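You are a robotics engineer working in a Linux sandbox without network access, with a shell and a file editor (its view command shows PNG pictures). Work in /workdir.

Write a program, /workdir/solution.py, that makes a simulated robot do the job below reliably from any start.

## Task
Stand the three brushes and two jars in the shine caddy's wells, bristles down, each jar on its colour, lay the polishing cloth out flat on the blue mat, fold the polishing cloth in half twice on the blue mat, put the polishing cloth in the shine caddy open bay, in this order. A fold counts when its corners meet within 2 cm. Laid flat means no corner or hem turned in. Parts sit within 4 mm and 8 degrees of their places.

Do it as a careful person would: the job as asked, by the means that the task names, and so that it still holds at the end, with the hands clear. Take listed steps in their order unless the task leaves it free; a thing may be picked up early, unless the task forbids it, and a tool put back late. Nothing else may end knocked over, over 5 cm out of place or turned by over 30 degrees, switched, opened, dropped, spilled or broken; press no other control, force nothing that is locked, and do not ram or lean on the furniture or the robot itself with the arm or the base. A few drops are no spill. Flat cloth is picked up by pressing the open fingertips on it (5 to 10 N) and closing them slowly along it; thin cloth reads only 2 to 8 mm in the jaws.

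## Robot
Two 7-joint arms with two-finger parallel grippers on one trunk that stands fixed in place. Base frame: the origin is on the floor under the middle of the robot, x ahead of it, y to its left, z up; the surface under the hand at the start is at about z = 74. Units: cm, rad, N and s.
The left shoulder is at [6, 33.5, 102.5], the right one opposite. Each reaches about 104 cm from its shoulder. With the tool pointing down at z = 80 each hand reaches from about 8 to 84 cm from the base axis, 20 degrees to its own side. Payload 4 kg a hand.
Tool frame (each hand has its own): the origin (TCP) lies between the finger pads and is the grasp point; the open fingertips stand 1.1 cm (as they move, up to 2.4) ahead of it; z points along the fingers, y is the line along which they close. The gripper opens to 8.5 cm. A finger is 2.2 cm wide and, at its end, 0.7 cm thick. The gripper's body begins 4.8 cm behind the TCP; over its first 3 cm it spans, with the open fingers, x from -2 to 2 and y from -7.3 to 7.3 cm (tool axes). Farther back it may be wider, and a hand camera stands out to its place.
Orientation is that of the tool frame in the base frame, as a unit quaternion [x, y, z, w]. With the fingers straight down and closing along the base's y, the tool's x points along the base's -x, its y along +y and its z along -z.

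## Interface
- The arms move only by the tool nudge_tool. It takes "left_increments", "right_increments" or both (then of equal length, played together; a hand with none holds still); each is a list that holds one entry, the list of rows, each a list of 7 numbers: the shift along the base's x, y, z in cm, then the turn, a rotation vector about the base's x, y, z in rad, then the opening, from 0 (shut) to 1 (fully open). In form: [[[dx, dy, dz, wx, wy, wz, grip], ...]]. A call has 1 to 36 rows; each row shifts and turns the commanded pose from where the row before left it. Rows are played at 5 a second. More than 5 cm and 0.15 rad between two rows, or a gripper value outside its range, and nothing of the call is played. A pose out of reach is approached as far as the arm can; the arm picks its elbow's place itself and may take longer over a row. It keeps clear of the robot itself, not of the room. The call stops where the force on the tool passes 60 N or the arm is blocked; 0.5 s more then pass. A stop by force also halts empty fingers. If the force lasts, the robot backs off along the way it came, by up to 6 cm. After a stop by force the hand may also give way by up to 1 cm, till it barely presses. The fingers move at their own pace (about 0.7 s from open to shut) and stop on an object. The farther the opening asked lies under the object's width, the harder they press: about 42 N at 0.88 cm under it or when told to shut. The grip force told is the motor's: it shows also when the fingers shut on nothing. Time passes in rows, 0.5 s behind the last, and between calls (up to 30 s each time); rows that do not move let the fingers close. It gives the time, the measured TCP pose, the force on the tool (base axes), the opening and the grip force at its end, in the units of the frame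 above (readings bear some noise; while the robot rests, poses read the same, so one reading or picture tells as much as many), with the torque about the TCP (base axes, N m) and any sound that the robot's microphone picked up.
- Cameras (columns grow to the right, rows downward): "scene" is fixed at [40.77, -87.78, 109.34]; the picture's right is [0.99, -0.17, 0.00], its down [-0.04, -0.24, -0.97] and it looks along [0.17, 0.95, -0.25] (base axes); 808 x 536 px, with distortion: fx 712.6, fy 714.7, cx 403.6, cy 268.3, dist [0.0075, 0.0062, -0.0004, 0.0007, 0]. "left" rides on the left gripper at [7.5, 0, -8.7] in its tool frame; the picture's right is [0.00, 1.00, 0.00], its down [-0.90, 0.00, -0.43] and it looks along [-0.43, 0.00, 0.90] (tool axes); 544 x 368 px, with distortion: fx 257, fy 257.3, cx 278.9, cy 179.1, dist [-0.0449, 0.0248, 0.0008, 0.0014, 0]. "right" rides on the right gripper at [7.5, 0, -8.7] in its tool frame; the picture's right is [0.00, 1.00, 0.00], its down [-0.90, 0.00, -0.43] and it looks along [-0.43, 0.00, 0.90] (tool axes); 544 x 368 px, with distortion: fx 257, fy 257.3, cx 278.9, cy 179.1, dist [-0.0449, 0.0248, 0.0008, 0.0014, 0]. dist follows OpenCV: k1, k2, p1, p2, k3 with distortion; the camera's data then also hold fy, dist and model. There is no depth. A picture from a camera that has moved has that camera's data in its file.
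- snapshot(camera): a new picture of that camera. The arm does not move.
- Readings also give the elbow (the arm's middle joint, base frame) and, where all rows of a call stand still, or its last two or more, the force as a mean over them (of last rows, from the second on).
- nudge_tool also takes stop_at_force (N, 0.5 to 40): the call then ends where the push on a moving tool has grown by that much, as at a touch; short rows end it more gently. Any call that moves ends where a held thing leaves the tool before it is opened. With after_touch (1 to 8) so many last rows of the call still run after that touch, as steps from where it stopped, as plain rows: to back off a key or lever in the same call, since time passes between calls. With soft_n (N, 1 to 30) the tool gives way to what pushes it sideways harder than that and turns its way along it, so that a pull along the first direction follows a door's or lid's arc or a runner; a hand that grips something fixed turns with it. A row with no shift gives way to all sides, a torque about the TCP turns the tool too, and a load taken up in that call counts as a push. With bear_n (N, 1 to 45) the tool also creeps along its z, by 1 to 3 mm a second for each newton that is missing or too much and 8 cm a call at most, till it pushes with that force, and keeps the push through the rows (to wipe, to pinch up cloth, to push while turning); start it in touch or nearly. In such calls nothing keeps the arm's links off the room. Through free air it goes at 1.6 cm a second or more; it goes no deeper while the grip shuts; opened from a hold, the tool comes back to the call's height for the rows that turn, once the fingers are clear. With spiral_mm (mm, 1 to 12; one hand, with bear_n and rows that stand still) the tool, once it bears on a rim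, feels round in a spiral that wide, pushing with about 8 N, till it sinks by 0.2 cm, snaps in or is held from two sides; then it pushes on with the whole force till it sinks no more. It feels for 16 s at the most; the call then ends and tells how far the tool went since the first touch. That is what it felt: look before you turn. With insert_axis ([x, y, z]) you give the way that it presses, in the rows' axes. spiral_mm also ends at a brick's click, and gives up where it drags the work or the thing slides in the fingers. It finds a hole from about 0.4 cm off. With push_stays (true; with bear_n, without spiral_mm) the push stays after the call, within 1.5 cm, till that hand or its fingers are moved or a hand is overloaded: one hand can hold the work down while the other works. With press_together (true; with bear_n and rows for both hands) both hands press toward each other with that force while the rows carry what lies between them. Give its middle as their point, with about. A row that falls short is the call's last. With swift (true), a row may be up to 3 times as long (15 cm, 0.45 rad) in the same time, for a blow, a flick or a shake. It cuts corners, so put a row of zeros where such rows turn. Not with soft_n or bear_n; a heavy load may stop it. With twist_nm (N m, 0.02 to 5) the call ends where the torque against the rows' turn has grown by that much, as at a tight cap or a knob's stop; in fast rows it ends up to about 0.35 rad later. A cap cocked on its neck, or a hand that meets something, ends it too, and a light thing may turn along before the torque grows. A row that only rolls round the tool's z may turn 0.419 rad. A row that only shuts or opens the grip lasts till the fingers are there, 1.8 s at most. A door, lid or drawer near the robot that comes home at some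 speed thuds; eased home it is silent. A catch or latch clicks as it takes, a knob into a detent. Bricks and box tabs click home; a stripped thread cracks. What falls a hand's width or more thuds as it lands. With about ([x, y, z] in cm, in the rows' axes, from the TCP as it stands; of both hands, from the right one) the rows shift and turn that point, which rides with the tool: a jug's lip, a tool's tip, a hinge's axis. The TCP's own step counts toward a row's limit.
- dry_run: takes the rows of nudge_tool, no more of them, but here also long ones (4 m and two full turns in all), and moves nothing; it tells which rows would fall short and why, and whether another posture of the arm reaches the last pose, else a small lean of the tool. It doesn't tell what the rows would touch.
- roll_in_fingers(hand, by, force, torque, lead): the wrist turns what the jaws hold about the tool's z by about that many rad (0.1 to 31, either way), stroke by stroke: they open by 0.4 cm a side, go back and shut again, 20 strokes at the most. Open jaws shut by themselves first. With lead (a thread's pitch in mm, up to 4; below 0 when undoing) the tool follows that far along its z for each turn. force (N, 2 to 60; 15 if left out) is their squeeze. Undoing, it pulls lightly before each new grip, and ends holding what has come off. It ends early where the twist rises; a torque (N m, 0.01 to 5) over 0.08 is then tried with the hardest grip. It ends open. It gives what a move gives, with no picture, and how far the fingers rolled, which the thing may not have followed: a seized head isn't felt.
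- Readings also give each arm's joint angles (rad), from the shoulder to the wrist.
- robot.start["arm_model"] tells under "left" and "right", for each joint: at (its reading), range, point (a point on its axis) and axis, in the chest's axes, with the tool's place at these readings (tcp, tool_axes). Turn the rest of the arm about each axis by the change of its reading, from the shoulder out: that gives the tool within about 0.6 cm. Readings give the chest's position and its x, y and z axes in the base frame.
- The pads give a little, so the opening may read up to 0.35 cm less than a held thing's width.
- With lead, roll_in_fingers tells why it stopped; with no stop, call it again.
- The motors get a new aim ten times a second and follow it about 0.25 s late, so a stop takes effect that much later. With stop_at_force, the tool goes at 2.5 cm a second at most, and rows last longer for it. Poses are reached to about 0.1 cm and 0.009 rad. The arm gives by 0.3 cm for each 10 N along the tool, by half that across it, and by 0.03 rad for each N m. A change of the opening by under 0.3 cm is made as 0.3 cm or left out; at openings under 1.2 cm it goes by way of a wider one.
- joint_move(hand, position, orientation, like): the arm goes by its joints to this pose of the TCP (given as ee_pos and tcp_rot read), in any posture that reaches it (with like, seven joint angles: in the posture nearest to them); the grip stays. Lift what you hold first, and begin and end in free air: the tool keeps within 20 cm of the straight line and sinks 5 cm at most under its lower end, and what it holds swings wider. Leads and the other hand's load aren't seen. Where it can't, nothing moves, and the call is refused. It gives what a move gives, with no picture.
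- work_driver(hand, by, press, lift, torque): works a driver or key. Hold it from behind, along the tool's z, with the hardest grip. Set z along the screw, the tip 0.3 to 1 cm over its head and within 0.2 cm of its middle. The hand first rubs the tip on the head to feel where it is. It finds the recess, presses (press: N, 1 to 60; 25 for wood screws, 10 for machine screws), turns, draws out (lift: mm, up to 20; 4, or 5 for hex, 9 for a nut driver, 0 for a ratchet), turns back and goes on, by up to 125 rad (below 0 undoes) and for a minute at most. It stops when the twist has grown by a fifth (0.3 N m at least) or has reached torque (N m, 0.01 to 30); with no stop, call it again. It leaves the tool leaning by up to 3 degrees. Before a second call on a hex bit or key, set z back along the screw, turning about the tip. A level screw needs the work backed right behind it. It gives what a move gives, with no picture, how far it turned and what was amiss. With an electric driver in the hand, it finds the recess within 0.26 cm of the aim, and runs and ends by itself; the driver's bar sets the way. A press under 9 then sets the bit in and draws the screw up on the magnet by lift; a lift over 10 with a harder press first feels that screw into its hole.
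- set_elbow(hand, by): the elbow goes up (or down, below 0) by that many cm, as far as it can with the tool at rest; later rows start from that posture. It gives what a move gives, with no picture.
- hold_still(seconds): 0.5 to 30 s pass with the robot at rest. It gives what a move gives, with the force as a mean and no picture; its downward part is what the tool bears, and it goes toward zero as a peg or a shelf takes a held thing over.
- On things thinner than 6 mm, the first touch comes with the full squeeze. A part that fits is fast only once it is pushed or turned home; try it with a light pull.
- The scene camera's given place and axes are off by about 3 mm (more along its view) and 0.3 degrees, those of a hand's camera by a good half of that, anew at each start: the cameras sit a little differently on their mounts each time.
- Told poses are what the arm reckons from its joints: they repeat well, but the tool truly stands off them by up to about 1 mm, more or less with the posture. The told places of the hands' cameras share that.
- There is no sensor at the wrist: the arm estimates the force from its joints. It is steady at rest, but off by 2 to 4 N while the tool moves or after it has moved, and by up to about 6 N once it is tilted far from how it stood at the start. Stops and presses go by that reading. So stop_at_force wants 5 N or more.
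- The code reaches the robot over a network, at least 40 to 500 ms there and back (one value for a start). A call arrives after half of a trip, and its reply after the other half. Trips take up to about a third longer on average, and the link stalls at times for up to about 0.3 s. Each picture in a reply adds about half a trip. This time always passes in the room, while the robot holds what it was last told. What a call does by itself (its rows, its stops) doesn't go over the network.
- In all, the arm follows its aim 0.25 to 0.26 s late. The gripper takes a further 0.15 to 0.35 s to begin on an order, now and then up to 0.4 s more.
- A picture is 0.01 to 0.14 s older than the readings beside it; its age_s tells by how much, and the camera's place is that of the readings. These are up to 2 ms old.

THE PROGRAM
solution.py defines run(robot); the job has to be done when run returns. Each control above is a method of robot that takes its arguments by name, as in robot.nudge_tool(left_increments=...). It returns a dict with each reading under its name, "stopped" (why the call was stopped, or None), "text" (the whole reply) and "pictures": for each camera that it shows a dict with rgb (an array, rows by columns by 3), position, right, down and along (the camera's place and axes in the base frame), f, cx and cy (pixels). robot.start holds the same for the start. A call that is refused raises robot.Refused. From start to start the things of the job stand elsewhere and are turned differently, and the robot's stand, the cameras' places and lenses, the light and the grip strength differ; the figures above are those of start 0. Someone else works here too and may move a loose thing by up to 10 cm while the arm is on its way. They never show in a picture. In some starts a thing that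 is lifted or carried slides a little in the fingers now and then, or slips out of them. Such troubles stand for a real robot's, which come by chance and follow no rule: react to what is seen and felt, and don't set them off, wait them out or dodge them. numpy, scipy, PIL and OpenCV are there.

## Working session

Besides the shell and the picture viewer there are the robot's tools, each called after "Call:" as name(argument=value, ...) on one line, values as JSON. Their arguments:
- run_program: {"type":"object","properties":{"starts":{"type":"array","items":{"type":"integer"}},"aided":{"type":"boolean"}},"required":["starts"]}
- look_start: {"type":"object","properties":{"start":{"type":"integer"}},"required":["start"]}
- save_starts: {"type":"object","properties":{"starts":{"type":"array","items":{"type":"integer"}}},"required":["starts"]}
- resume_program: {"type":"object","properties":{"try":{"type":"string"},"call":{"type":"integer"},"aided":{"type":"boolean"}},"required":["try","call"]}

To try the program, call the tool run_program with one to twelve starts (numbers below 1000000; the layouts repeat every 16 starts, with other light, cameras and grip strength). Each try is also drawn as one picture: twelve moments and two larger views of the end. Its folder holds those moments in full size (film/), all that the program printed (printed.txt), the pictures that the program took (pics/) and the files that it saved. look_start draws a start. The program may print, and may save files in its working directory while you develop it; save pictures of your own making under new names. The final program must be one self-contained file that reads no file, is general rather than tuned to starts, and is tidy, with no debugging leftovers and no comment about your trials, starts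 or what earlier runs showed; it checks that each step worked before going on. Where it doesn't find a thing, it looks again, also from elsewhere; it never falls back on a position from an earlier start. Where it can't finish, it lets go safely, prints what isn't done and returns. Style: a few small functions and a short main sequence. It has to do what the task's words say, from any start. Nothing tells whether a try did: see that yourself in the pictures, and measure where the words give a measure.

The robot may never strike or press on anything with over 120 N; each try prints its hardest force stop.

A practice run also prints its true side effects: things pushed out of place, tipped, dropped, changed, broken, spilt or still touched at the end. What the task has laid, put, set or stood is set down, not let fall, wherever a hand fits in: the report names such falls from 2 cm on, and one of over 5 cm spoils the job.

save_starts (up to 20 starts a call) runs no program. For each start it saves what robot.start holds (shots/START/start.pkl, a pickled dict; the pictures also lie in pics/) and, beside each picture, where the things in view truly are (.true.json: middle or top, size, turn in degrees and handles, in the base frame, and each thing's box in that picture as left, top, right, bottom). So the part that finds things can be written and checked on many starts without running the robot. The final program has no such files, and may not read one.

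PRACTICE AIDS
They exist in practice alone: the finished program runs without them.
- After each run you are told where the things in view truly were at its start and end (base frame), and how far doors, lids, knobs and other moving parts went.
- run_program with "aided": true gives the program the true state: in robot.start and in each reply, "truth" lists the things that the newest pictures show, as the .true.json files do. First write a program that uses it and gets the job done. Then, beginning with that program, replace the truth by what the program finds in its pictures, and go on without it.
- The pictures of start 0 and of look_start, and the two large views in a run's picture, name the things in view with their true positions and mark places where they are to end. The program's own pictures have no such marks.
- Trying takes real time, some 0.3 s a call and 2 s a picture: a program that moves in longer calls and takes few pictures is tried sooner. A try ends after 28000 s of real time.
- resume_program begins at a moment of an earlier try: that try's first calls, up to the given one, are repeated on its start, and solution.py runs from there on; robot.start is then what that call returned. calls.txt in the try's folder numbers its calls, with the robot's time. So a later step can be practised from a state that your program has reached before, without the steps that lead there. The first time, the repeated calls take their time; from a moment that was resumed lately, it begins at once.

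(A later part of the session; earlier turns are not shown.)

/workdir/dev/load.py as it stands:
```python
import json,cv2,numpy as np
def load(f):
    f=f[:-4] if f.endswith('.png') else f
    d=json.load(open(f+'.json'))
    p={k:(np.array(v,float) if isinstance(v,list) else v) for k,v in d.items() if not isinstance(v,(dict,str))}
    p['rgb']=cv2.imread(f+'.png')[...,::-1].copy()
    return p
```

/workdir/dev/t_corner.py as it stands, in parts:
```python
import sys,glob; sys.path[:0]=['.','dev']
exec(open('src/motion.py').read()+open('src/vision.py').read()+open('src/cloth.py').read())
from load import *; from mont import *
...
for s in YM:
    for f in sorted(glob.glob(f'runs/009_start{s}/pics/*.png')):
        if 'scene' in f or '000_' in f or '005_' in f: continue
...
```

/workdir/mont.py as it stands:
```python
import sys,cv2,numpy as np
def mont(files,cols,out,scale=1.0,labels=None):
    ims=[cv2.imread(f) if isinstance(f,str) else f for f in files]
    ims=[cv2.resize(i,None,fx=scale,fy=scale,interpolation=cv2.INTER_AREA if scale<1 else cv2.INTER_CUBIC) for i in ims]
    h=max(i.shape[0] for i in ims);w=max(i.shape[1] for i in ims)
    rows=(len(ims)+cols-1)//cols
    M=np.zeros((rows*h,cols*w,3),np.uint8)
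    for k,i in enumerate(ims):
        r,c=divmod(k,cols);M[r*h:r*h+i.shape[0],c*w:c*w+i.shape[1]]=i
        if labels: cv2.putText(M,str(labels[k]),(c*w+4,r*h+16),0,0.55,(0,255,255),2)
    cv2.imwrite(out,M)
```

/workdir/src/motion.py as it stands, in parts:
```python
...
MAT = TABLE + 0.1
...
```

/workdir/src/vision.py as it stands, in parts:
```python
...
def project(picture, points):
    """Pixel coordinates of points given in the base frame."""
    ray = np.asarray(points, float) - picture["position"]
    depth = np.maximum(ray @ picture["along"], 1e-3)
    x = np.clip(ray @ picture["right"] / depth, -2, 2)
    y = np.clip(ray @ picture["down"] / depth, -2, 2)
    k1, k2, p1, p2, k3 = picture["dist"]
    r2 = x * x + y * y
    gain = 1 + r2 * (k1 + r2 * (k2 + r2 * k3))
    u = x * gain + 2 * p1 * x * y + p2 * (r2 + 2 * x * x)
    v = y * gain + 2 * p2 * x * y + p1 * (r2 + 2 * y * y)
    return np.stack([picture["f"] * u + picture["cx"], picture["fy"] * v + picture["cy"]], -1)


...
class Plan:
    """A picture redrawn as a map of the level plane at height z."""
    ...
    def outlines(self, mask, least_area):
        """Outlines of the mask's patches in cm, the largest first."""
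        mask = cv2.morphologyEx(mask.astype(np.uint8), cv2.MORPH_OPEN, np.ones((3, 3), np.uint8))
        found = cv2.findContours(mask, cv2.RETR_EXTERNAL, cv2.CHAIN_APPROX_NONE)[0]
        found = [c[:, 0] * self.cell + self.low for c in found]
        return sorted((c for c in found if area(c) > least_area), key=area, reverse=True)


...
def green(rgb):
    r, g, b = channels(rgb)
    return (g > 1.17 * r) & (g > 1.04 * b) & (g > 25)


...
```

```bash
cd /workdir; cat > lg.sh <<'E'
#!/bin/bash
for r in /workdir/runs/$1*; do echo "== $(basename $r) $(grep -o 't=[0-9./]*' $r/log.txt | tail -1)"; grep -e '^##' -e '!!' $r/log.txt | sed -E 's/\[\[.*\]\]//; s/top [0-9.]+ //; s/^## //; s/ +/ /g' | tr -d "'" | cut -c1-${2:-150}; done
E
chmod +x lg.sh; ./lg.sh 010
```

```text
== 010_start1 t=883.6/1734
look {} open 0.34 edges [10.2 16.2 13.6 13.8]
flat? [78.2 2.9] 20.4 21.5 85 [4.8 2.9 2.7 6.2] 293
flaws {-1: 1.3824236249923705, 1: 1.2840922302007673}
neatest [82.1 13.3] 0.3074340354402859
trailed 29.5 flaws 0.69 {l: (3, 2.2)} open 0.27 edges [16.4 12.6 20.2 14.6]
diagonal 40.5 {l: (3, 2.3), r: (1, 1.1)} open 0.16 edges [28.4 21.4 30.2 23.3]
laid diagonal {l: (3, 2.3), r: (1, 1.0)} open 0.45 edges [28.7 23.4 30.7 23.5]
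took side {l: (2, 1.5), r: (1, 1.0)} open 0.45 edges [29. 23.6 30.3 23.1]
edge 21.8 {l: (2, 1.5), r: (1, 1.1)} open 0.1 edges [26.4 21.9 29.8 22.1]
laid 1 {l: (2, 1.5), r: (1, 1.0)} open 0.81 edges [20. 21.3 30.6 23.6]
look {} open 0.84 edges [24.5 22.8 31.3 23.7]
flat? [73.3 3.9] 26.0 31.2 8 [0.3 3.8 1. 2.1] 727
flaws {-1: 1.2054923967520395, 1: 1.2803119587898255}
neatest [56.3 14.4] 0.3363099841276806
trailed 27.5 flaws 0.70 {l: (3, 1.8)} open 0.31 edges [15.3 10.2 19.3 14.5]
diagonal 35.9 {l: (3, 1.9), r: (1, 1.9)} open 0.2 edges [23.2 23.5 28. 21.5]
laid diagonal {l: (3, 1.8), r: (1, 1.8)} open 0.43 edges [29.2 23.5 28.9 22.2]
took side {l: (3, 1.9), r: (0, 0.1)} open 0.42 edges [28.1 22.1 28.8 21.5]
edge 22.2 {l: (3, 1.9), r: (0, 0.1)} open 0.15 edges [29.1 17. 19.4 23.1]
laid 1 {l: (3, 1.7), r: (0, 0.0)} open 0.71 edges [27.5 17.7 16.7 22.1]
look {} open 0.72 edges [28.7 17.8 20.3 22.4]
flat? [73.2 6.6] 24.0 30.5 84 [2.5 1.5 0.7 5.4] 599
flaws {-1: 1.9644955015182495, 1: 1.5944639452298481}
neatest [57.8 -1.3] 0.5661653971672056
 !! [right hand out of reach, approached as far as the arm can: row 24 (row 24: joint 7 at its end (1 is at the shoulder); short by 1.7 cm and 0.0 rad
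trailed 29.8 flaws 0.54 {r: (1, 0.9)} open 0.36 edges [22.3 17.1 14.6 13.9]
diagonal 41.9 {l: (3, 1.2), r: (1, 0.9)} open 0.22 edges [30.1 24.2 26.2 21.8]
laid diagonal {l: (3, 1.2), r: (1, 0.9)} open 0.45 edges [30.1 24.1 26.2 22.8]
took side {l: (3, 1.1), r: (0, 0.2)} open 0.43 edges [29.8 23.8 26.1 22.4]
edge 20.4 {l: (3, 1.2), r: (0, 0.2)} open 0.09 edges [29.7 24.5 25. 20.7]
laid 1 {l: (3, 1.2), r: (0, 0.2)} open 0.76 edges [24.3 24.7 25.6 19.8]
look {} open 0.79 edges [24.2 24.7 28.4 20.3]
flat? [74.6 5.1] 25.8 30.0 88 [1.5 4.1 1.7 0.5] 672
flaws {-1: 0.4139561669031777, 1: 1.652359711329142}
took end -1 {l: (2, 1.3), r: (1, 0.4)} open 0.77 edges [24.8 24.4 28.4 21. ]
edge 23.3 {l: (2, 1.3), r: (1, 0.5)} open 0.1 edges [29.6 24.3 27.9 22.1]
laid -1 {l: (2, 1.3), r: (1, 0.5)} open 0.87 edges [29.5 24.1 29.5 22.6]
look {} open 0.88 edges [30. 25.4 28.4 22.5]
flat? [69.3 6.4] 26.5 30.5 2 [2. 0.2 1.9 0.8] 742
flaws {-1: 1.2948190434773763, 1: 0.47156952460606905}
 !! [right hand out of reach, approached as far as the arm can: row 12 (row 12: the arm would meet the other arm; short by 0.9 cm and 0.017 rad)]
 !! [right hand out of reach, approached as far as the arm can: row 1 (row 1: the arm would meet the other arm; short by 2.6 cm and 0.0 rad)]
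 !! [right hand out of reach, approached as far as the arm can: row 2 (row 2: the arm would meet the other arm; short by 0.3 cm and 0.0 rad)]
 !! [right hand out of reach, approached as far as the arm can: row 2 (row 2: the arm would meet the other arm; short by 1.0 cm and 0.017 rad)]
 !! [right hand out of reach, approached as far as the arm can: row 1 (row 1: the arm would meet the other arm; short by 2.7 cm and 0.0 rad)]
 !! [right hand out of reach, approached as far as the arm can: row 2 (row 2: the arm would meet the other arm; short by 1.4 cm and 0.017 rad)]
 !! [right hand out of reach, approached as far as the arm can: row 1 (row 1: the arm would meet the other arm; short by 3.0 cm and 0.0 rad)]
 !! [right hand out of reach, approached as far as the arm can: row 1 (row 1: the arm would meet the other arm; short by 0.3 cm and 0.0 rad)]
trouble the cloth could not be pinched
look {} open 0.89 edges [30.6 25.3 29.2 22.8]
flat? [69.3 6.8] 26.1 31.1 4 [2.2 0.2 1.4 1. ] 747
flaws {-1: 1.3717558272679646, 1: 0.6426465753714244}
 !! [right hand out of reach, approached as far as the arm can: row 12 (row 12: the arm would meet the other arm; short by 1.1 cm and 0.017 rad)]
 !! [right hand out of reach, approached as far as the arm can: row 1 (row 1: the arm would meet the other arm; short by 2.7 cm and 0.0 rad)]
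 !! [right hand out of reach, approached as far as the arm can: row 2 (row 2: the arm would meet the other arm; short by 2.0 cm and 0.017 rad)]
 !! [right hand out of reach, approached as far as the arm can: row 1 (row 1: the arm would meet the other arm; short by 2.7 cm and 0.0 rad)]
 !! [right hand out of reach, approached as far as the arm can: row 2 (row 2: the arm would meet the other arm; short by 2.2 cm and 0.017 rad)]
 !! [right hand out of reach, approached as far as the arm can: row 1 (row 1: the arm would meet the other arm; short by 2.9 cm and 0.0 rad)]
trouble the cloth could not be pinched
look {} open 0.89 edges [31.4 25.5 29.1 22.8]
flat? [69.4 7.2] 26.0 31.8 6 [2.7 0.3 1.4 1.4] 752
flaws {-1: 0.912326384385427, 1: 0.6839788778622947}
 !! [right hand out of reach, approached as far as the arm can: row 13 (row 13: the arm would meet the other arm; short by 1.5 cm and 0.035 rad)]
 !! [right hand out of reach, approached as far as the arm can: row 1 (row 1: the arm would meet the other arm; short by 2.4 cm and 0.0 rad)]
 !! [right hand out of reach, approached as far as the arm can: row 1 (row 1: the arm would meet the other arm; short by 0.4 cm and 0.0 rad)]
 !! [right hand out of reach, approached as far as the arm can: row 2 (row 2: the arm would meet the other arm; short by 1.6 cm and 0.017 rad)]
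 !! [right hand out of reach, approached as far as the arm can: row 1 (row 1: the arm would meet the other arm; short by 2.8 cm and 0.0 rad)]
 !! [right hand out of reach, approached as far as the arm can: row 1 (row 1: the arm would meet the other arm; short by 0.5 cm and 0.0 rad)]
 !! [right hand out of reach, approached as far as the arm can: row 2 (row 2: the arm would meet the other arm; short by 1.8 cm and 0.017 rad)]
 !! [right hand out of reach, approached as far as the arm can: row 1 (row 1: the arm would meet the other arm; short by 2.8 cm and 0.0 rad)]
 !! [right hand out of reach, approached as far as the arm can: row 1 (row 1: the arm would meet the other arm; short by 0.5 cm and 0.0 rad)]
trouble the cloth could not be pinched
 !! [right hand out of reach, approached as far as the arm can: row 1 (row 1: the arm would meet the other arm; short by 2.8 cm and 0.0 rad)]
look {} open 0.9 edges [31.6 25.5 28.8 22.6]
flat? [69.2 7.5] 25.8 32.2 7 [3.2 0.3 1.2 1.6] 750
flaws {-1: 0.9535088928540546, 1: 0.8853896880149842}
 !! [right hand out of reach, approached as far as the arm can: row 13 (row 13: the arm would meet the other arm; short by 1.3 cm and 0.017 rad)]
took end 1 {l: (3, 0.2), r: (0, 0.0)} open 0.87 edges [31.1 25.6 28.2 21.5]
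edge 20.1 {l: (3, 0.4), r: (0, 0.1)} open 0.11 edges [28.6 25.1 30.7 20.4]
laid 1 {l: (3, 0.3), r: (0, 0.1)} open 0.86 edges [27. 25.1 31.1 19.7]
look {} open 0.86 edges [26.2 25.1 31.4 21.4]
flat? [71. 5.5] 26.7 31.6 4 [1.3 2. 2.6 3.7] 732
flaws {-1: 0.7553253547350565, 1: 1.4010350529352826}
took end -1 {l: (2, 0.9), r: (1, 0.5)} open 0.83 edges [26.6 24.4 30.8 21.8]
edge 22.6 {l: (2, 1.0), r: (1, 0.6)} open 0.08 edges [27. 23.4 27.4 23.4]
laid -1 {l: (2, 1.0), r: (1, 0.6)} open 0.83 edges [24.8 23. 30.8 23.7]
look {} open 0.85 edges [25.4 23.3 31. 23.7]
flat? [68.8 4.9] 25.8 31.4 83 [2.6 0.6 1.1 2.4] 732
flaws {-1: 1.3152146474520363, 1: 0.6627138777573905}
 !! [right hand out of reach, approached as far as the arm can: row 11 (row 11: the arm would meet the other arm; short by 0.7 cm and 0.017 rad)]
 !! [right hand out of reach, approached as far as the arm can: row 1 (row 1: the arm would meet the other arm; short by 2.8 cm and 0.0 rad)]
 !! [right hand out of reach, approached as far as the arm can: row 2 (row 2: the arm would meet the other arm; short by 0.3 cm and 0.0 rad)]
 !! [right hand out of reach, approached as far as the arm can: row 2 (row 2: the arm would meet the other arm; short by 1.3 cm and 0.017 rad)]
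 !! [right hand out of reach, approached as far as the arm can: row 1 (row 1: the arm would meet the other arm; short by 2.8 cm and 0.0 rad)]
 !! [right hand out of reach, approached as far as the arm can: row 1 (row 1: the arm would meet the other arm; short by 0.3 cm and 0.0 rad)]
 !! [right hand out of reach, approached as far as the arm can: row 2 (row 2: the arm would meet the other arm; short by 1.5 cm and 0.017 rad)]
 !! [right hand out of reach, approached as far as the arm can: row 1 (row 1: the arm would meet the other arm; short by 3.0 cm and 0.0 rad)]
trouble the cloth could not be pinched
 !! [left hand out of reach, approached as far as the arm can: row 3 (row 3: the arm would meet the other arm; short by 4.0 cm and 0.0 rad)]
look {} open 0.87 edges [25.7 23.6 31.9 23.3]
flat? [69.6 4.9] 25.7 32.0 86 [1.5 2. 1.7 1.7] 745
flaws {-1: 0.9611730949083963, 1: 0.7875664456685386}
 !! [right hand out of reach, approached as far as the arm can: row 2 (row 2: the arm would meet the other arm; short by 2.7 cm and 0.0 rad)]
 !! [right hand out of reach, approached as far as the arm can: row 1 (row 1: the arm would meet the other arm; short by 0.3 cm and 0.0 rad)]
 !! [right hand out of reach, approached as far as the arm can: row 2 (row 2: the arm would meet the other arm; short by 1.3 cm and 0.0 rad)]
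 !! [right hand out of reach, approached as far as the arm can: row 1 (row 1: the arm would meet the other arm; short by 2.4 cm and 0.0 rad)]
 !! [right hand out of reach, approached as far as the arm can: row 1 (row 1: the arm would meet the other arm; short by 0.3 cm and 0.0 rad)]
 !! [right hand out of reach, approached as far as the arm can: row 2 (row 2: the arm would meet the other arm; short by 2.0 cm and 0.0 rad)]
 !! [right hand out of reach, approached as far as the arm can: row 1 (row 1: the arm would meet the other arm; short by 3.1 cm and 0.0 rad)]
 !! [right hand out of reach, approached as far as the arm can: row 1 (row 1: the arm would meet the other arm; short by 0.5 cm and 0.0 rad)]
trouble the cloth could not be pinched
 !! [left hand out of reach, approached as far as the arm can: row 3 (row 3: the arm would meet the other arm; short by 4.0 cm and 0.0 rad)]
look {} open 0.88 edges [25.7 24.1 31.9 23.2]
flat? [70. 4.9] 25.7 32.2 87 [0.9 2.8 1.9 1.1] 750
flaws {-1: 0.8077472464243569, 1: 0.9399721884727479}
took end -1 {l: (2, 1.1), r: (1, 1.1)} open 0.86 edges [25.5 24.2 31.2 23.7]
edge 22.8 {l: (2, 1.1), r: (1, 1.1)} open 0.1 edges [29.6 24. 27.6 23.7]
laid -1 {l: (2, 1.2), r: (1, 1.0)} open 0.87 edges [25.1 23.7 30.6 23.4]
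FAILED the cloth could not be laid flat
== 010_start12 t=647.6/811
look {} open 0.27 edges [ 5.7 15.4 10.1 14.6]
flat? [72.3 -0.7] 16.4 17.5 18 [1.9 5.3 1.6 1.1] 219
flaws {-1: 2.7125872961680093, 1: 1.2088267143567404}
neatest [77.4 9. ] 0.7452806500593822
trailed 34.1 flaws 0.86 {l: (3, 0.7)} open 0.37 edges [16.7 17.3 20.6 19.2]
diagonal 36.5 {l: (3, 0.7), r: (1, 2.1)} open 0.2 edges [20.4 21.2 29.2 22.9]
laid diagonal {l: (3, 0.7), r: (1, 2.2)} open 0.47 edges [18.8 20. 26.6 20.9]
took side {l: (2, 0.3), r: (1, 2.4)} open 0.45 edges [18.2 18.5 29.2 25. ]
edge 20.6 {l: (2, 0.4), r: (1, 2.2)} open 0.14 edges [21.9 19.3 31.8 19. ]
laid 1 {l: (2, 0.4), r: (1, 1.9)} open 0.64 edges [24. 19.4 28.5 9.2]
look {} open 0.65 edges [25.1 22.1 29.5 9.3]
flat? [74.1 5.6] 24.1 30.2 9 [4.1 4.6 0.8 0.7] 542
flaws {-1: 0.8393288389841713, 1: 1.095497439702352}
neatest [58. 10.7] 0.24970467567443866
trailed 26.0 flaws 1.14 {l: (3, 2.1)} open 0.31 edges [15.6 8.4 18.9 14.8]
trouble the cloth hangs doubled
look {} open 0.37 edges [15.6 8.6 14.2 7.3]
flat? [83.7 7.3] 16.4 26.7 59 [3.3 3.4 4.5 4.4] 322
flaws {-1: 2.022018632888794, 1: 2.674336574077606}
neatest [80.9 -6.3] 1.0260196820894876
 !! [right hand out of reach, approached as far as the arm can: row 8 (row 8: joint 7 at its end (1 is at the shoulder); short by 3.0 cm and 0.052 rad
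 !! [right hand out of reach, approached as far as the arm can: row 1 (row 1: joint 7 at its end (1 is at the shoulder); short by 3.8 cm and 0.052 rad
 !! [right hand out of reach, approached as far as the arm can: row 3 (row 3: joint 7 at its end (1 is at the shoulder); short by 0.3 cm and 0.0 rad)]
 !! [right hand out of reach, approached as far as the arm can: row 2 (row 2: joint 7 at its end (1 is at the shoulder); short by 3.6 cm and 0.07 rad)
 !! [right hand out of reach, approached as far as the arm can: row 1 (row 1: joint 7 at its end (1 is at the shoulder); short by 3.7 cm and 0.052 rad
 !! [right hand out of reach, approached as far as the arm can: row 3 (row 3: joint 7 at its end (1 is at the shoulder); short by 0.3 cm and 0.0 rad)]
 !! [right hand out of reach, approached as far as the arm can: row 2 (row 2: joint 7 at its end (1 is at the shoulder); short by 3.5 cm and 0.07 rad)
 !! [right hand out of reach, approached as far as the arm can: row 1 (row 1: joint 7 at its end (1 is at the shoulder); short by 2.9 cm and 0.052 rad
 !! [right hand out of reach, approached as far as the arm can: row 19 (row 19: joint 7 at its end (1 is at the shoulder); short by 0.3 cm and 0.0 rad
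trouble the cloth could not be pinched
 !! [right hand out of reach, approached as far as the arm can: row 1 (row 1: joint 7 at its end (1 is at the shoulder); short by 2.2 cm and 0.0 rad)]
look {} open 0.37 edges [15.6 8.6 14.2 7.3]
flat? [83.7 7.4] 16.4 26.7 58 [3.3 3.4 4.5 4.5] 323
flaws {-1: 1.9723148520787555, 1: 2.751104737917582}
neatest [80.9 -6.3] 1.0838102038701374
 !! [right hand out of reach, approached as far as the arm can: row 8 (row 8: joint 7 at its end (1 is at the shoulder); short by 3.0 cm and 0.052 rad
 !! [right hand out of reach, approached as far as the arm can: row 1 (row 1: joint 7 at its end (1 is at the shoulder); short by 3.8 cm and 0.052 rad
 !! [right hand out of reach, approached as far as the arm can: row 3 (row 3: joint 7 at its end (1 is at the shoulder); short by 0.3 cm and 0.0 rad)]
 !! [right hand out of reach, approached as far as the arm can: row 2 (row 2: joint 7 at its end (1 is at the shoulder); short by 3.6 cm and 0.07 rad)
 !! [right hand out of reach, approached as far as the arm can: row 1 (row 1: joint 7 at its end (1 is at the shoulder); short by 3.8 cm and 0.052 rad
 !! [right hand out of reach, approached as far as the arm can: row 3 (row 3: joint 7 at its end (1 is at the shoulder); short by 0.3 cm and 0.0 rad)]
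 !! [right hand out of reach, approached as far as the arm can: row 2 (row 2: joint 7 at its end (1 is at the shoulder); short by 3.6 cm and 0.07 rad)
 !! [right hand out of reach, approached as far as the arm can: row 1 (row 1: joint 7 at its end (1 is at the shoulder); short by 3.7 cm and 0.052 rad
 !! [right hand out of reach, approached as far as the arm can: row 3 (row 3: joint 7 at its end (1 is at the shoulder); short by 0.3 cm and 0.0 rad)]
< truncated lines 167-508 >
...arm can: row 1 (row 1: the arm would meet the other arm; short by 0.5 cm and 0.0 rad)]
 !! [right hand out of reach, approached as far as the arm can: row 2 (row 2: the arm would meet the other arm; short by 3.0 cm and 0.035 rad)]
 !! [right hand out of reach, approached as far as the arm can: row 1 (row 1: the arm would meet the other arm; short by 3.6 cm and 0.017 rad)]
 !! [right hand out of reach, approached as far as the arm can: row 1 (row 1: the arm would meet the other arm; short by 0.5 cm and 0.0 rad)]
 !! [right hand out of reach, approached as far as the arm can: row 2 (row 2: the arm would meet the other arm; short by 3.5 cm and 0.035 rad)]
 !! [right hand out of reach, approached as far as the arm can: row 1 (row 1: the arm would meet the other arm; short by 3.7 cm and 0.017 rad)]
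 !! [right hand out of reach, approached as far as the arm can: row 1 (row 1: the arm would meet the other arm; short by 0.3 cm and 0.0 rad)]
 !! [right hand out of reach, approached as far as the arm can: row 1 (row 1: the arm would meet the other arm; short by 0.5 cm and 0.0 rad)]
trouble the cloth could not be pinched
 !! [right hand out of reach, approached as far as the arm can: row 1 (row 1: the arm would meet the other arm; short by 3.9 cm and 0.0 rad)]
 !! [left hand out of reach, approached as far as the arm can: row 1 (row 1: the arm would meet the other arm; short by 0.9 cm and 0.0 rad)]
 !! [left hand out of reach, approached as far as the arm can: row 1 (row 1: the arm would meet the other arm; short by 4.0 cm and 0.0 rad)]
 !! [right hand out of reach, approached as far as the arm can: row 1 (row 1: the arm would meet the other arm; short by 3.8 cm and 0.052 rad)]
look {} open 0.8 edges [31. 22.9 26.2 18.9]
flat? [72.1 13.4] 24.5 29.6 81 [0.8 2.2 0.2 1.9] 654
flaws {-1: 0.8655551330248515, 1: 1.47424417813619}
took end -1 {l: (2, 0.9), r: (1, 0.7)} open 0.78 edges [29.3 20.5 25.4 21.3]
edge 20.9 {l: (2, 0.8), r: (1, 0.7)} open 0.11 edges [30. 21. 25.1 23. ]
laid -1 {l: (2, 0.8), r: (1, 0.7)} open 0.84 edges [29.4 20. 26.9 23.7]
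look {} open 0.87 edges [31.1 20.4 27.3 23.6]
flat? [69.1 14.1] 25.7 30.7 3 [2.2 1.8 0.3 1.1] 702
flaws {-1: 0.6888540927569073, 1: 0.7101604827245077}
took end -1 {l: (2, 0.5), r: (1, 0.8)} open 0.84 edges [29.1 20.5 26.8 23.8]
edge 21.0 {l: (2, 0.6), r: (1, 0.8)} open 0.1 edges [30.4 21.2 24.9 22.8]
laid -1 {l: (2, 0.6), r: (1, 0.7)} open 0.82 edges [29.3 20.1 26.3 23.5]
look {} open 0.83 edges [30.9 20.5 26.4 23.4]
flat? [69.3 14.3] 25.5 30.6 3 [2.2 1.5 0.3 2. ] 680
flaws {-1: 1.5384935561815898, 1: 0.6707877810796101}
took end 1 {l: (3, 0.9), r: (0, 1.2)} open 0.8 edges [31.2 21.3 26.2 22. ]
edge 19.5 {l: (3, 0.9), r: (0, 1.2)} open 0.11 edges [28.4 22.2 27.8 19.2]
laid 1 {l: (3, 0.9), r: (0, 1.2)} open 0.66 edges [27.9 20.6 21.8 19.2]
FAILED the cloth could not be laid flat
== 010_start4 t=797.2/1683
look {} open 0.25 edges [ 7.9 14.8 10.3 16.6]
flat? [77.7 3.7] 16.2 17.8 84 [6.1 1.6 0.6 1.8] 203
flaws {-1: 3.215662687619527, 1: 1.1358123149474462}
neatest [87.1 9.5] 0.5648748230934143
trailed 30.9 flaws 0.72 {l: (3, 1.1)} open 0.32 edges [17.5 15.7 21.3 17.6]
diagonal 35.6 {l: (3, 1.1), r: (1, 3.2)} open 0.16 edges [19.8 19.3 27.4 23.3]
laid diagonal {l: (3, 1.1), r: (1, 3.6)} open 0.46 edges [21.5 21.5 25. 21.1]
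took side {l: (2, 0.6), r: (1, 3.6)} open 0.45 edges [21.2 21. 27.5 25.2]
edge 21.4 {l: (2, 0.7), r: (1, 3.8)} open 0.12 edges [22.6 20.8 31.4 20.2]
laid 1 {l: (2, 0.7), r: (1, 2.2)} open 0.79 edges [23.2 20.6 27.8 25.7]
look {} open 0.81 edges [23.4 20.8 28.5 25.7]
flat? [75.3 10.9] 26.0 30.3 13 [0.6 1.1 2.7 2.1] 697
flaws {-1: 0.2889906352758406, 1: 0.9688018592198689}
took end -1 {l: (3, 1.7), r: (0, 1.6)} open 0.78 edges [24.3 20.8 28.6 23.7]
edge 21.7 {l: (3, 1.7), r: (0, 1.7)} open 0.08 edges [25.9 23.6 27.3 22.1]
laid -1 {l: (3, 1.5), r: (0, 1.6)} open 0.83 edges [29. 23.2 29.6 22.7]
look {} open 0.85 edges [29. 23.1 29.4 24. ]
flat? [69.8 12.3] 26.9 30.1 89 [2. 1.2 1.4 0.8] 741
flaws {-1: 0.7127087144056955, 1: 1.5042547798156738}
took end -1 {l: (3, 1.8), r: (0, 1.8)} open 0.8 edges [29.3 23.2 29.2 23.7]
edge 20.7 {l: (3, 1.8), r: (0, 1.7)} open 0.09 edges [25.8 23. 26.2 21.7]
laid -1 {l: (3, 1.9), r: (0, 1.8)} open 0.8 edges [29.7 23.5 29.5 22.5]
look {} open 0.82 edges [29.8 23.5 29.1 22.9]
flat? [69.7 12.5] 26.4 30.3 88 [1.6 0.9 1.8 1.4] 690
flaws {-1: 1.4996891184647878, 1: 1.1917471047242483}
 !! [right hand out of reach, approached as far as the arm can: row 12 (row 12: the arm would meet the other arm; short by 0.3 cm and 0.0 rad)]
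 !! [right hand out of reach, approached as far as the arm can: row 1 (row 1: the arm would meet the other arm; short by 2.7 cm and 0.0 rad)]
 !! [right hand out of reach, approached as far as the arm can: row 2 (row 2: the arm would meet the other arm; short by 1.6 cm and 0.0 rad)]
 !! [right hand out of reach, approached as far as the arm can: row 1 (row 1: the arm would meet the other arm; short by 2.9 cm and 0.0 rad)]
 !! [right hand out of reach, approached as far as the arm can: row 2 (row 2: the arm would meet the other arm; short by 0.3 cm and 0.0 rad)]
 !! [right hand out of reach, approached as far as the arm can: row 2 (row 2: the arm would meet the other arm; short by 1.9 cm and 0.0 rad)]
 !! [right hand out of reach, approached as far as the arm can: row 1 (row 1: the arm would meet the other arm; short by 3.0 cm and 0.0 rad)]
trouble the cloth could not be pinched
look {} open 0.81 edges [30.5 22.7 29. 23.4]
flat? [69.5 12.6] 25.6 30.8 89 [1.5 0.9 0.6 0.8] 685
flaws {-1: 1.180367466211319, 1: 1.4414992316563926}
took end -1 {l: (3, 1.3), r: (0, 1.5)} open 0.81 edges [30.3 23. 28.4 23.8]
edge 21.6 {l: (3, 1.3), r: (0, 1.5)} open 0.11 edges [25. 23.5 26.6 22.5]
laid -1 {l: (3, 1.4), r: (0, 1.5)} open 0.83 edges [30.4 23.7 29.2 22.8]
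look {} open 0.84 edges [30.9 23.7 29.5 22.4]
flat? [70.1 12.7] 26.1 31.6 90 [1.8 1.3 2. 1.3] 707
flaws {-1: 1.5568645749489467, 1: 1.5760634239514668}
neatest [55.5 24.7] 0.6360511032740277
trailed 25.3 flaws 0.78 {l: (3, 1.4)} open 0.33 edges [14.2 9. 18.1 14.1]
trouble the cloth hangs doubled
look {} open 0.37 edges [14.3 9.1 11.4 5.9]
flat? [84. 13.2] 20.0 24.1 80 [2.5 6.3 3.3 6.6] 334
flaws {-1: 0.9197555438677469, 1: 1.2801171159744262}
neatest [75.2 19.9] 0.4972623638312022
trailed 29.0 flaws 0.82 {l: (2, 3.1)} open 0.28 edges [20.4 12.9 17.6 11.6]
diagonal 36.5 {l: (2, 3.8), r: (0, 1.8)} open 0.15 edges [26.8 14.9 26.1 22.7]
laid diagonal {l: (2, 3.9), r: (0, 1.8)} open 0.47 edges [28. 16.4 27. 24.7]
took side {l: (3, 1.2), r: (0, 1.8)} open 0.46 edges [27.6 15.7 26.5 24.4]
edge 21.6 {l: (3, 1.2), r: (0, 2.1)} open 0.12 edges [23.9 21.7 32. 21.7]
laid 1 {l: (3, 1.2), r: (0, 2.0)} open 0.74 edges [20. 21.9 29.6 21.5]
look {} open 0.78 edges [22.8 21.9 31.5 21.8]
flat? [73.3 12.5] 24.4 32.3 4 [1.3 6.1 0.2 2. ] 661
flaws {-1: 1.9453519042332965, 1: 1.1523039428393047}
 !! [right hand out of reach, approached as far as the arm can: row 13 (row 13: the arm would meet the other arm; short by 2.4 cm and 0.035 rad)]
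trouble the cloths corner is not where it was
look {} open 0.78 edges [22.8 22.1 31.6 21.6]
flat? [73.6 12.6] 23.9 32.4 3 [1.1 5.7 0.1 1.9] 663
flaws {-1: 2.006973248322805, 1: 1.3359678475062053}
neatest [89.3 23.4] 0.45367799679438287
trailed 31.2 flaws 1.23 {l: (3, 1.2)} open 0.29 edges [10.8 13.5 21.7 21.2]
diagonal 40.2 {l: (3, 1.2), r: (1, 0.8)} open 0.2 edges [31. 23.4 28.7 20. ]
laid diagonal {l: (3, 1.3), r: (1, 0.8)} open 0.45 edges [30.2 22. 25.3 17.8]
took side {l: (2, 0.6), r: (1, 0.8)} open 0.44 edges [29.7 21.2 28.9 21.7]
edge 21.1 {l: (2, 0.7), r: (1, 0.8)} open 0.09 edges [28.2 21.8 30.2 24.1]
laid 1 {l: (2, 0.7), r: (1, 0.8)} open 0.84 edges [27.6 20.8 28.4 24.6]
look {} open 0.86 edges [26.8 21.7 30.7 24.6]
flat? [72.8 14.3] 25.8 31.5 0 [0.8 0.5 2.4 2.4] 731
flaws {-1: 0.47173653225104023, 1: 0.882484780152639}
took end -1 {l: (3, 1.4), r: (0, 1.4)} open 0.82 edges [26.1 23.7 30.2 24.7]
edge 22.2 {l: (3, 1.4), r: (0, 1.4)} open 0.08 edges [26.7 23.9 27.8 23.1]
laid -1 {l: (3, 1.5), r: (0, 1.4)} open 0.82 edges [26.9 24.1 28.7 23.5]
look {} open 0.84 edges [26.9 24. 29.6 24. ]
flat? [69.5 13. ] 26.4 29.9 1 [0.8 1. 0.5 0.9] 722
flaws {-1: 1.1667385403315227, 1: 1.248463803132375}
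took end -1 {l: (3, 1.3), r: (0, 1.5)} open 0.8 edges [26.8 23.9 28.7 23.8]
edge 21.7 {l: (3, 1.3), r: (0, 1.4)} open 0.09 edges [28. 24. 27.6 22.8]
laid -1 {l: (3, 1.3), r: (0, 1.3)} open 0.8 edges [27.5 24.6 29. 22.6]
look {} open 0.81 edges [28.6 24.6 29.8 21.8]
flat? [69. 13.5] 26.8 30.1 90 [2. 0.3 1.1 2. ] 697
flaws {-1: 1.1278499925136567, 1: 1.336377769311269}
took end -1 {l: (3, 1.2), r: (0, 1.5)} open 0.81 edges [28.5 24.6 29.3 22.6]
edge 20.6 {l: (3, 1.3), r: (0, 1.5)} open 0.11 edges [25.2 21.3 28. 21.8]
laid -1 {l: (3, 1.3), r: (0, 1.5)} open 0.78 edges [26.6 22.4 27.9 21.8]
FAILED the cloth could not be laid flat
== 010_start5 t=862.7/1918
look {} open 0.27 edges [10.6 17.4 4.7 13.8]
flat? [79.1 0.7] 15.0 19.4 16 [2.7 3. 4.4 3.3] 216
flaws {-1: 1.6581611982981364, 1: 2.63911106745402}
neatest [70.5 5.8] 0.5167860589424769
trailed 25.2 flaws 1.38 {l: (0, 2.0)} open 0.27 edges [21.1 6.4 22.6 11.9]
trouble the cloth hangs doubled
look {} open 0.31 edges [17.4 6.4 22.6 1.6]
flat? [84.7 5.4] 13.7 29.6 41 [3.7 1.3 3.5 5.7] 270
flaws {-1: 2.1258950010935465, 1: 2.0388196126619973}
neatest [79.4 -8.5] 0.29081193625926965
trailed 23.2 flaws 0.50 {r: (2, 9.2)} open 0.25 edges [13.7 5.7 9.3 11.6]
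trouble the cloth hangs doubled
look {} open 0.28 edges [12.7 4. 7.2 11.5]
flat? [86.3 1.3] 14.2 26.8 55 [5.9 3.3 4.4 2.6] 262
flaws {-1: 1.263376128276189, 1: 4.3246697998046875}
neatest [75.2 8.5] 0.7300427949428555
trailed 28.0 flaws 0.71 {l: (0, 1.5)} open 0.29 edges [16.2 14.9 25.6 12.9]
diagonal 33.6 {l: (0, 1.5), r: (2, 1.4)} open 0.16 edges [26.3 12.6 27.9 18.1]
trailed 27.6 flaws 1.39 {r: (2, 1.4)} open 0.21 edges [24.9 10.7 18.1 11.3]
diagonal 33.8 {l: (0, 1.4), r: (2, 1.4)} open 0.16 edges [25.7 12.5 26.6 16.3]
trailed 30.2 flaws 0.55 {l: (0, 1.3)} open 0.3 edges [16.4 15.5 26.3 13. ]
diagonal 35.9 {l: (0, 1.3), r: (2, 1.2)} open 0.13 edges [25.4 16.4 25.8 17.4]
laid diagonal {l: (0, 1.3), r: (2, 1.2)} open 0.42 edges [26.3 16.3 24.7 17.7]
took side {l: (0, 1.3), r: (3, 1.4)} open 0.45 edges [26.3 16.8 24.9 18.8]
edge 18.5 {l: (0, 1.3), r: (3, 2.6)} open 0.11 edges [22.8 20.1 25.9 16.9]
laid 1 {l: (0, 1.3), r: (3, 3.1)} open 0.63 edges [18.6 19.6 25.3 15.5]
look {} open 0.66 edges [20.6 19.6 25.6 17.8]
flat? [76.3 4.6] 24.2 27.6 77 [1. 2.8 2.3 3.1] 557
flaws {-1: 0.4996682699521382, 1: 2.288284509976705}
took end -1 {l: (1, 1.6), r: (2, 0.7)} open 0.65 edges [21. 19. 25.9 18.3]
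edge 20.1 {l: (1, 2.9), r: (2, 0.7)} open 0.12 edges [21. 19.3 27. 22.4]
laid -1 {l: (1, 2.4), r: (2, 0.7)} open 0.75 edges [21.3 20.7 26.2 22.6]
look {} open 0.76 edges [20.9 20.7 26.3 22.6]
flat? [67.8 4. ] 25.8 28.6 15 [4.9 4.3 1.9 1.8] 626
flaws {-1: 0.7945776534080506, 1: 1.2960933641592662}
took end -1 {l: (1, 1.0), r: (2, 1.3)} open 0.75 edges [22.3 20.1 26.5 23.1]
edge 19.3 {l: (1, 1.0), r: (2, 1.2)} open 0.1 edges [21.7 19.7 22.3 23. ]
laid -1 {l: (1, 1.0), r: (2, 1.3)} open 0.7 edges [22.4 19.5 25.9 21.6]
look {} open 0.71 edges [21.4 20.2 26.2 21.6]
flat? [67.3 3.5] 25.8 27.3 4 [3.3 2.6 1.2 2.3] 583
flaws {-1: 1.3788321669896444, 1: 1.4869644355773926}
neatest [56.4 13.5] 1.078774290084839
trailed 20.7 flaws 2.12 {l: (1, 0.7)} open 0.23 edges [15.9 15.8 7.4 8.4]
trouble the cloth hangs doubled
look {} open 0.28 edges [8. 8. 7.1 8.5]
flat? [88.1 4.9] 13.9 23.1 58 [4.1 2. 3.3 2.5] 257
flaws {-1: 2.2912970161437984, 1: 2.3329430397351585}
neatest [86. -7.3] 0.775882583459218
trailed 19.1 flaws 2.36 {r: (3, 9.9)} open 0.2 edges [ 2.2 4.2 10.7 12.9]
trouble the cloth hangs doubled
look {} open 0.21 edges [ 2.2 4.1 10.6 11.9]
flat? [86.3 -0.2] 11.4 20.4 45 [2.9 3.9 3.6 0.3] 174
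flaws {-1: 2.2434728837013247, 1: 1.344720508257548}
neatest [83. 10.8] 0.43138717492421486
trailed 25.5 flaws 1.51 {l: (1, 9.7)} open 0.29 edges [17.3 5. 9.7 7. ]
trouble the cloth hangs doubled
look {} open 0.33 edges [17. 5.7 10.6 7. ]
flat? [81.5 6.6] 13.6 26.7 28 [2.5 6.4 1.9 2.1] 274
flaws {-1: 1.69764991124471, 1: 1.9872777080535888}
neatest [94.6 7.1] 0.917266318798065
 !! [stopped in row 3 (left hand): the held thing left the tool; the commanded pose is now the measured one]
trailed 23.7 flaws 1.73 {l: (2, 8.5)} open 0.27 edges [14.1 11.3 7.9 8.9]
trouble the cloth hangs doubled
look {} open 0.32 edges [14.4 10.6 8.8 9.3]
flat? [84. 6.5] 18.0 23.3 84 [1.4 7.1 3.7 4.9] 276
flaws {-1: 2.0554936758677167, 1: 2.0597037013371784}
neatest [75.7 13.2] 0.8458373483022052
trailed 28.1 flaws 2.87 {l: (1, 2.0)} open 0.31 edges [21.4 13.3 13.3 16.9]
diagonal 33.3 {l: (1, 2.1), r: (3, 5.9)} open 0.17 edges [30.3 19.1 26.2 8.2]
trailed 22.2 flaws 1.59 {r: (3, 6.0)} open 0.22 edges [15.6 6.5 20.7 6.3]
trouble the cloth hangs doubled
look {} open 0.27 edges [17. 7.7 22.3 4.3]
flat? [87.2 0.6] 14.1 24.9 42 [0.6 3.3 5.1 3.3] 228
flaws {-1: 2.3996028598149617, 1: 2.0539050038655597}
neatest [82.6 10.5] 1.111381899913152
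trailed 29.0 flaws 1.83 {l: (1, 2.2)} open 0.29 edges [21.9 17.1 9.1 5. ]
diagonal 34.9 {l: (1, 2.2), r: (3, 3.9)} open 0.24 edges [30.1 19.2 27.6 9.8]
trailed 27.2 flaws 0.74 {r: (3, 3.9)} open 0.24 edges [23.5 11.1 19.5 10.2]
diagonal 33.6 {l: (1, 1.0), r: (3, 6.6)} open 0.18 edges [27.5 18.4 25.5 8. ]
trailed 31.0 flaws 0.33 {l: (1, 1.0)} open 0.41 edges [17.8 11.6 23.6 13.7]
diagonal 38.0 {l: (1, 1.0), r: (3, 2.0)} open 0.22 edges [26.4 20.2 27.5 17.6]
laid diagonal {l: (1, 1.0), r: (3, 2.1)} open 0.48 edges [24.5 23.8 28.7 13.9]
took side {l: (1, 1.0), r: (2, 1.0)} open 0.48 edges [24.6 23.6 28.2 13.9]
edge 22.0 {l: (1, 1.1), r: (2, 0.7)} open 0.11 edges [24.2 22.2 27.9 18. ]
laid 1 {l: (1, 1.1), r: (2, 0.8)} open 0.79 edges [23.2 21.4 28.7 21.5]
look {} open 0.81 edges [24.4 23. 29.7 21.4]
flat? [73.4 5.1] 25.3 30.0 81 [2.4 1.4 0.4 2.9] 678
flaws {-1: 1.8405632710456847, 1: 0.9614310908317565}
 !! [right hand out of reach, approached as far as the arm can: row 1 (row 1: the arm would meet the other arm; short by 1.6 cm and 0.0 rad)]
 !! [right hand out of reach, approached as far as the arm can: row 2 (row 2: the arm would meet the other arm; short by 0.3 cm and 0.0 rad)]
 !! [right hand out of reach, approached as far as the arm can: row 1 (row 1: the arm would meet the other arm; short by 2.3 cm and 0.0 rad)]
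 !! [right hand out of reach, approached as far as the arm can: row 1 (row 1: the arm would meet the other arm; short by 0.3 cm and 0.0 rad)]
 !! [right hand out of reach, approached as far as the arm can: row 1 (row 1: the arm would meet the other arm; short by 2.7 cm and 0.0 rad)]
trouble the cloth could not be pinched
 !! [left hand out of reach, approached as far as the arm can: row 3 (row 3: the arm would meet the other arm; short by 3.0 cm and 0.0 rad)]
FAILED the cloth could not be laid flat
```

```bash
cd /workdir && cat > dev/plans.py <<'E'
import sys,glob,os; sys.path[:0]=['.','dev']
exec(open('src/motion.py').read()+open('src/vision.py').read())
from load import *; from mont import *
def top(f,cell=0.08,half=20):
    p=load(f)
    pl=Plan(p,MAT+0.15,(46,-30),(96,45),0.2)
    o=pl.outlines(green(pl.rgb),30)
    c=(o[0].min(0)+o[0].max(0))/2 if o else np.array([70,8])
    pl=Plan(p,MAT+0.15,c-half,c+half,cell)
    return np.ascontiguousarray(pl.rgb[::-1,::-1,::-1].transpose(1,0,2))
def surveys(run):
    out=[]
    for f in sorted(glob.glob(run+'/pics/*.png'),key=lambda x:int(os.path.basename(x).split('_')[0])):
        if 'scene' in f or '000_' in f: continue
        p=load(f)
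        if p['along'][2]<-0.95 and p['position'][2]>115: out.append(f)
    return out
if __name__=='__main__':
    fs=[]
    for a in sys.argv[1:]:
        r,_,sl=a.partition(':')
        s=surveys('runs/'+r)
        fs+=[s[int(i)] for i in sl.split(',')] if sl else s
    mont([top(f) for f in fs],4 if len(fs)<=12 else 6,'v/a.png',0.85 if len(fs)<=12 else 0.6,[f[5:-4].replace('/pics','') for f in fs])
E
python3 dev/plans.py 010_start1:2,4,5,9,10 010_start4:2,3,4,6,10,11,12
```

```text
(no output)
```

View /workdir/v/a.png

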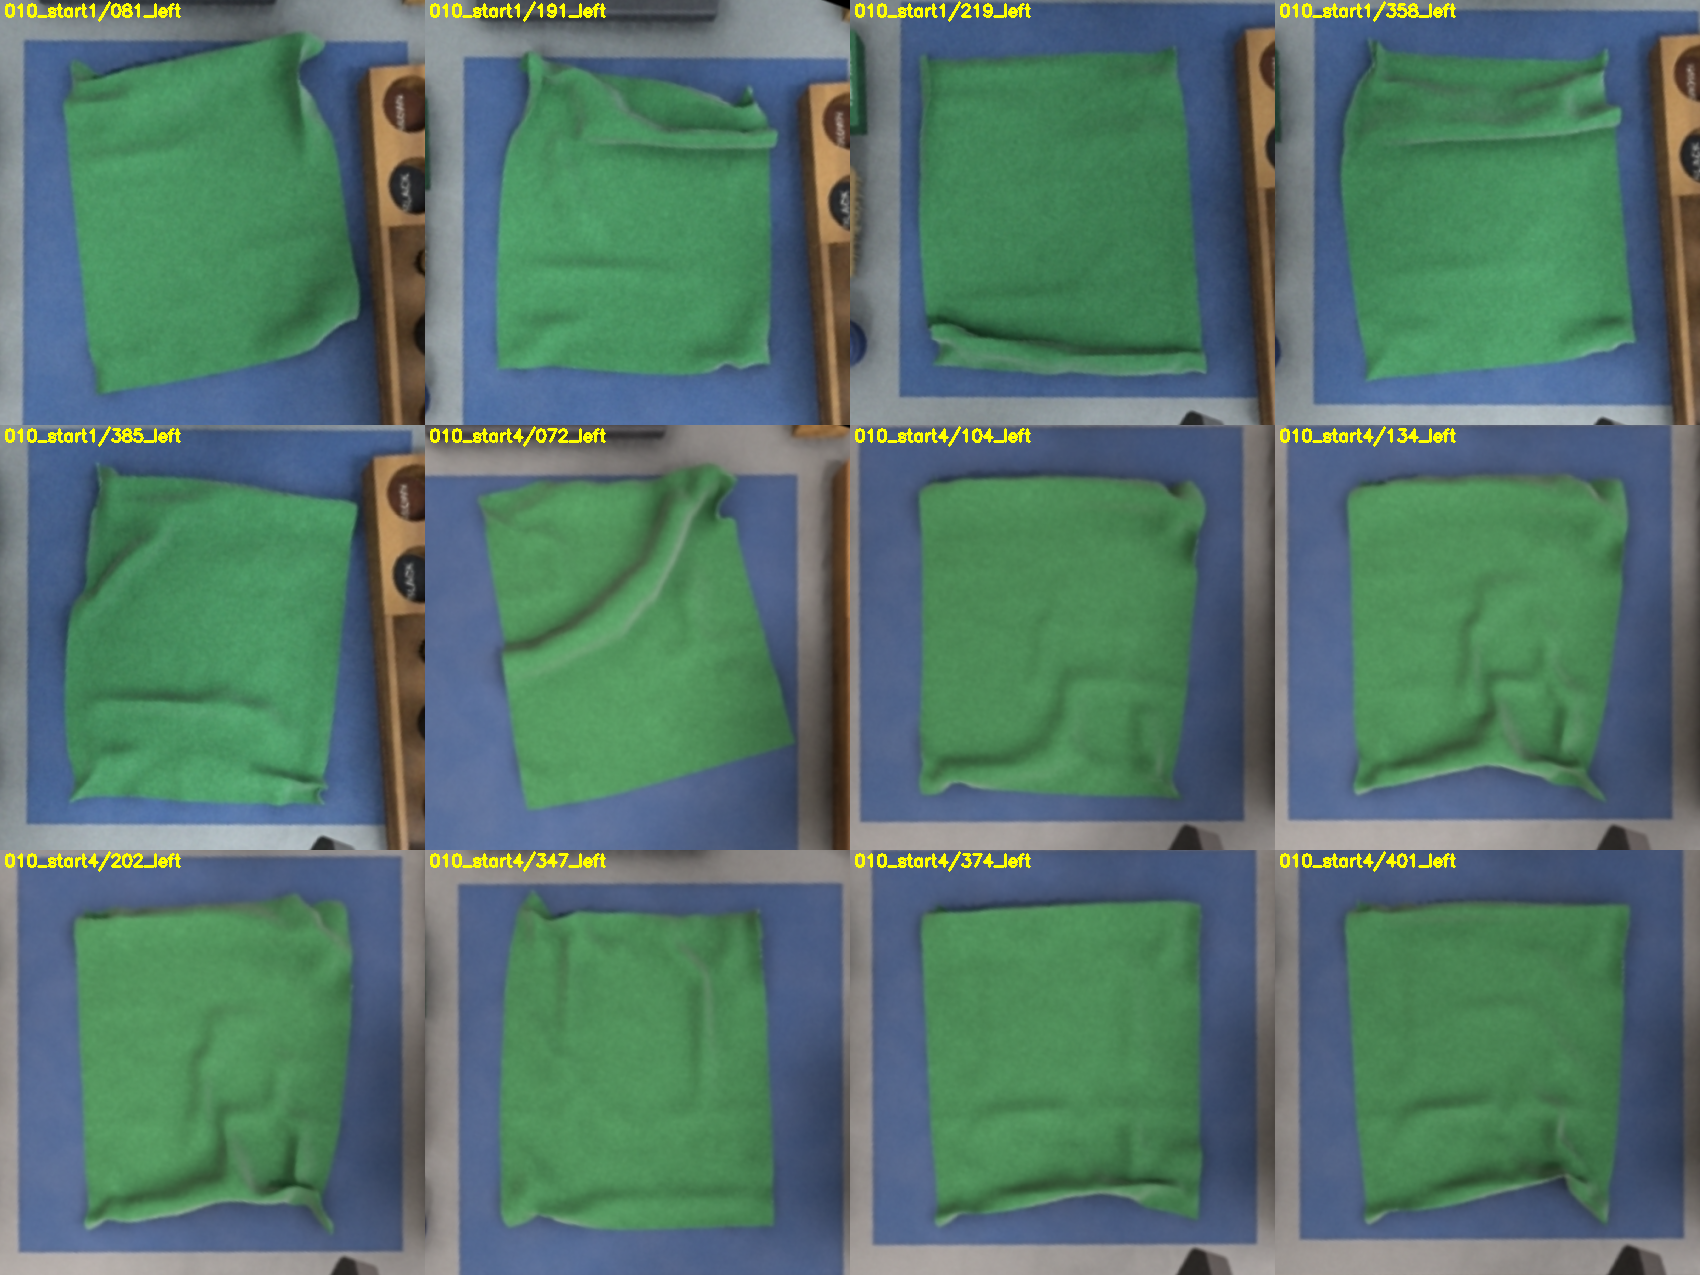

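```bash
cd /workdir && ls runs/010_start1/pics | grep png | awk -F_ '$1>=185 && $1<=262' | tr '\n' ' '; python3 -c "
from mont import *
import glob,os
f=[x for x in sorted(glob.glob('runs/010_start1/pics/*.png')) if 192<=int(os.path.basename(x).split('_')[0])<=232]
mont([cv2.resize(cv2.imread(x),(544,368),interpolation=cv2.INTER_AREA) for x in f],3,'v/a.png',1.0,[x[21:] for x in f])"
```

```text
186_scene.png 191_left.png 192_scene.png 195_left.png 203_right.png 208_scene.png 211_scene.png 214_scene.png 219_left.png 220_scene.png 223_left.png 230_right.png 237_right.png 243_right.png 256_left.png 257_scene.png 260_left.png 
```

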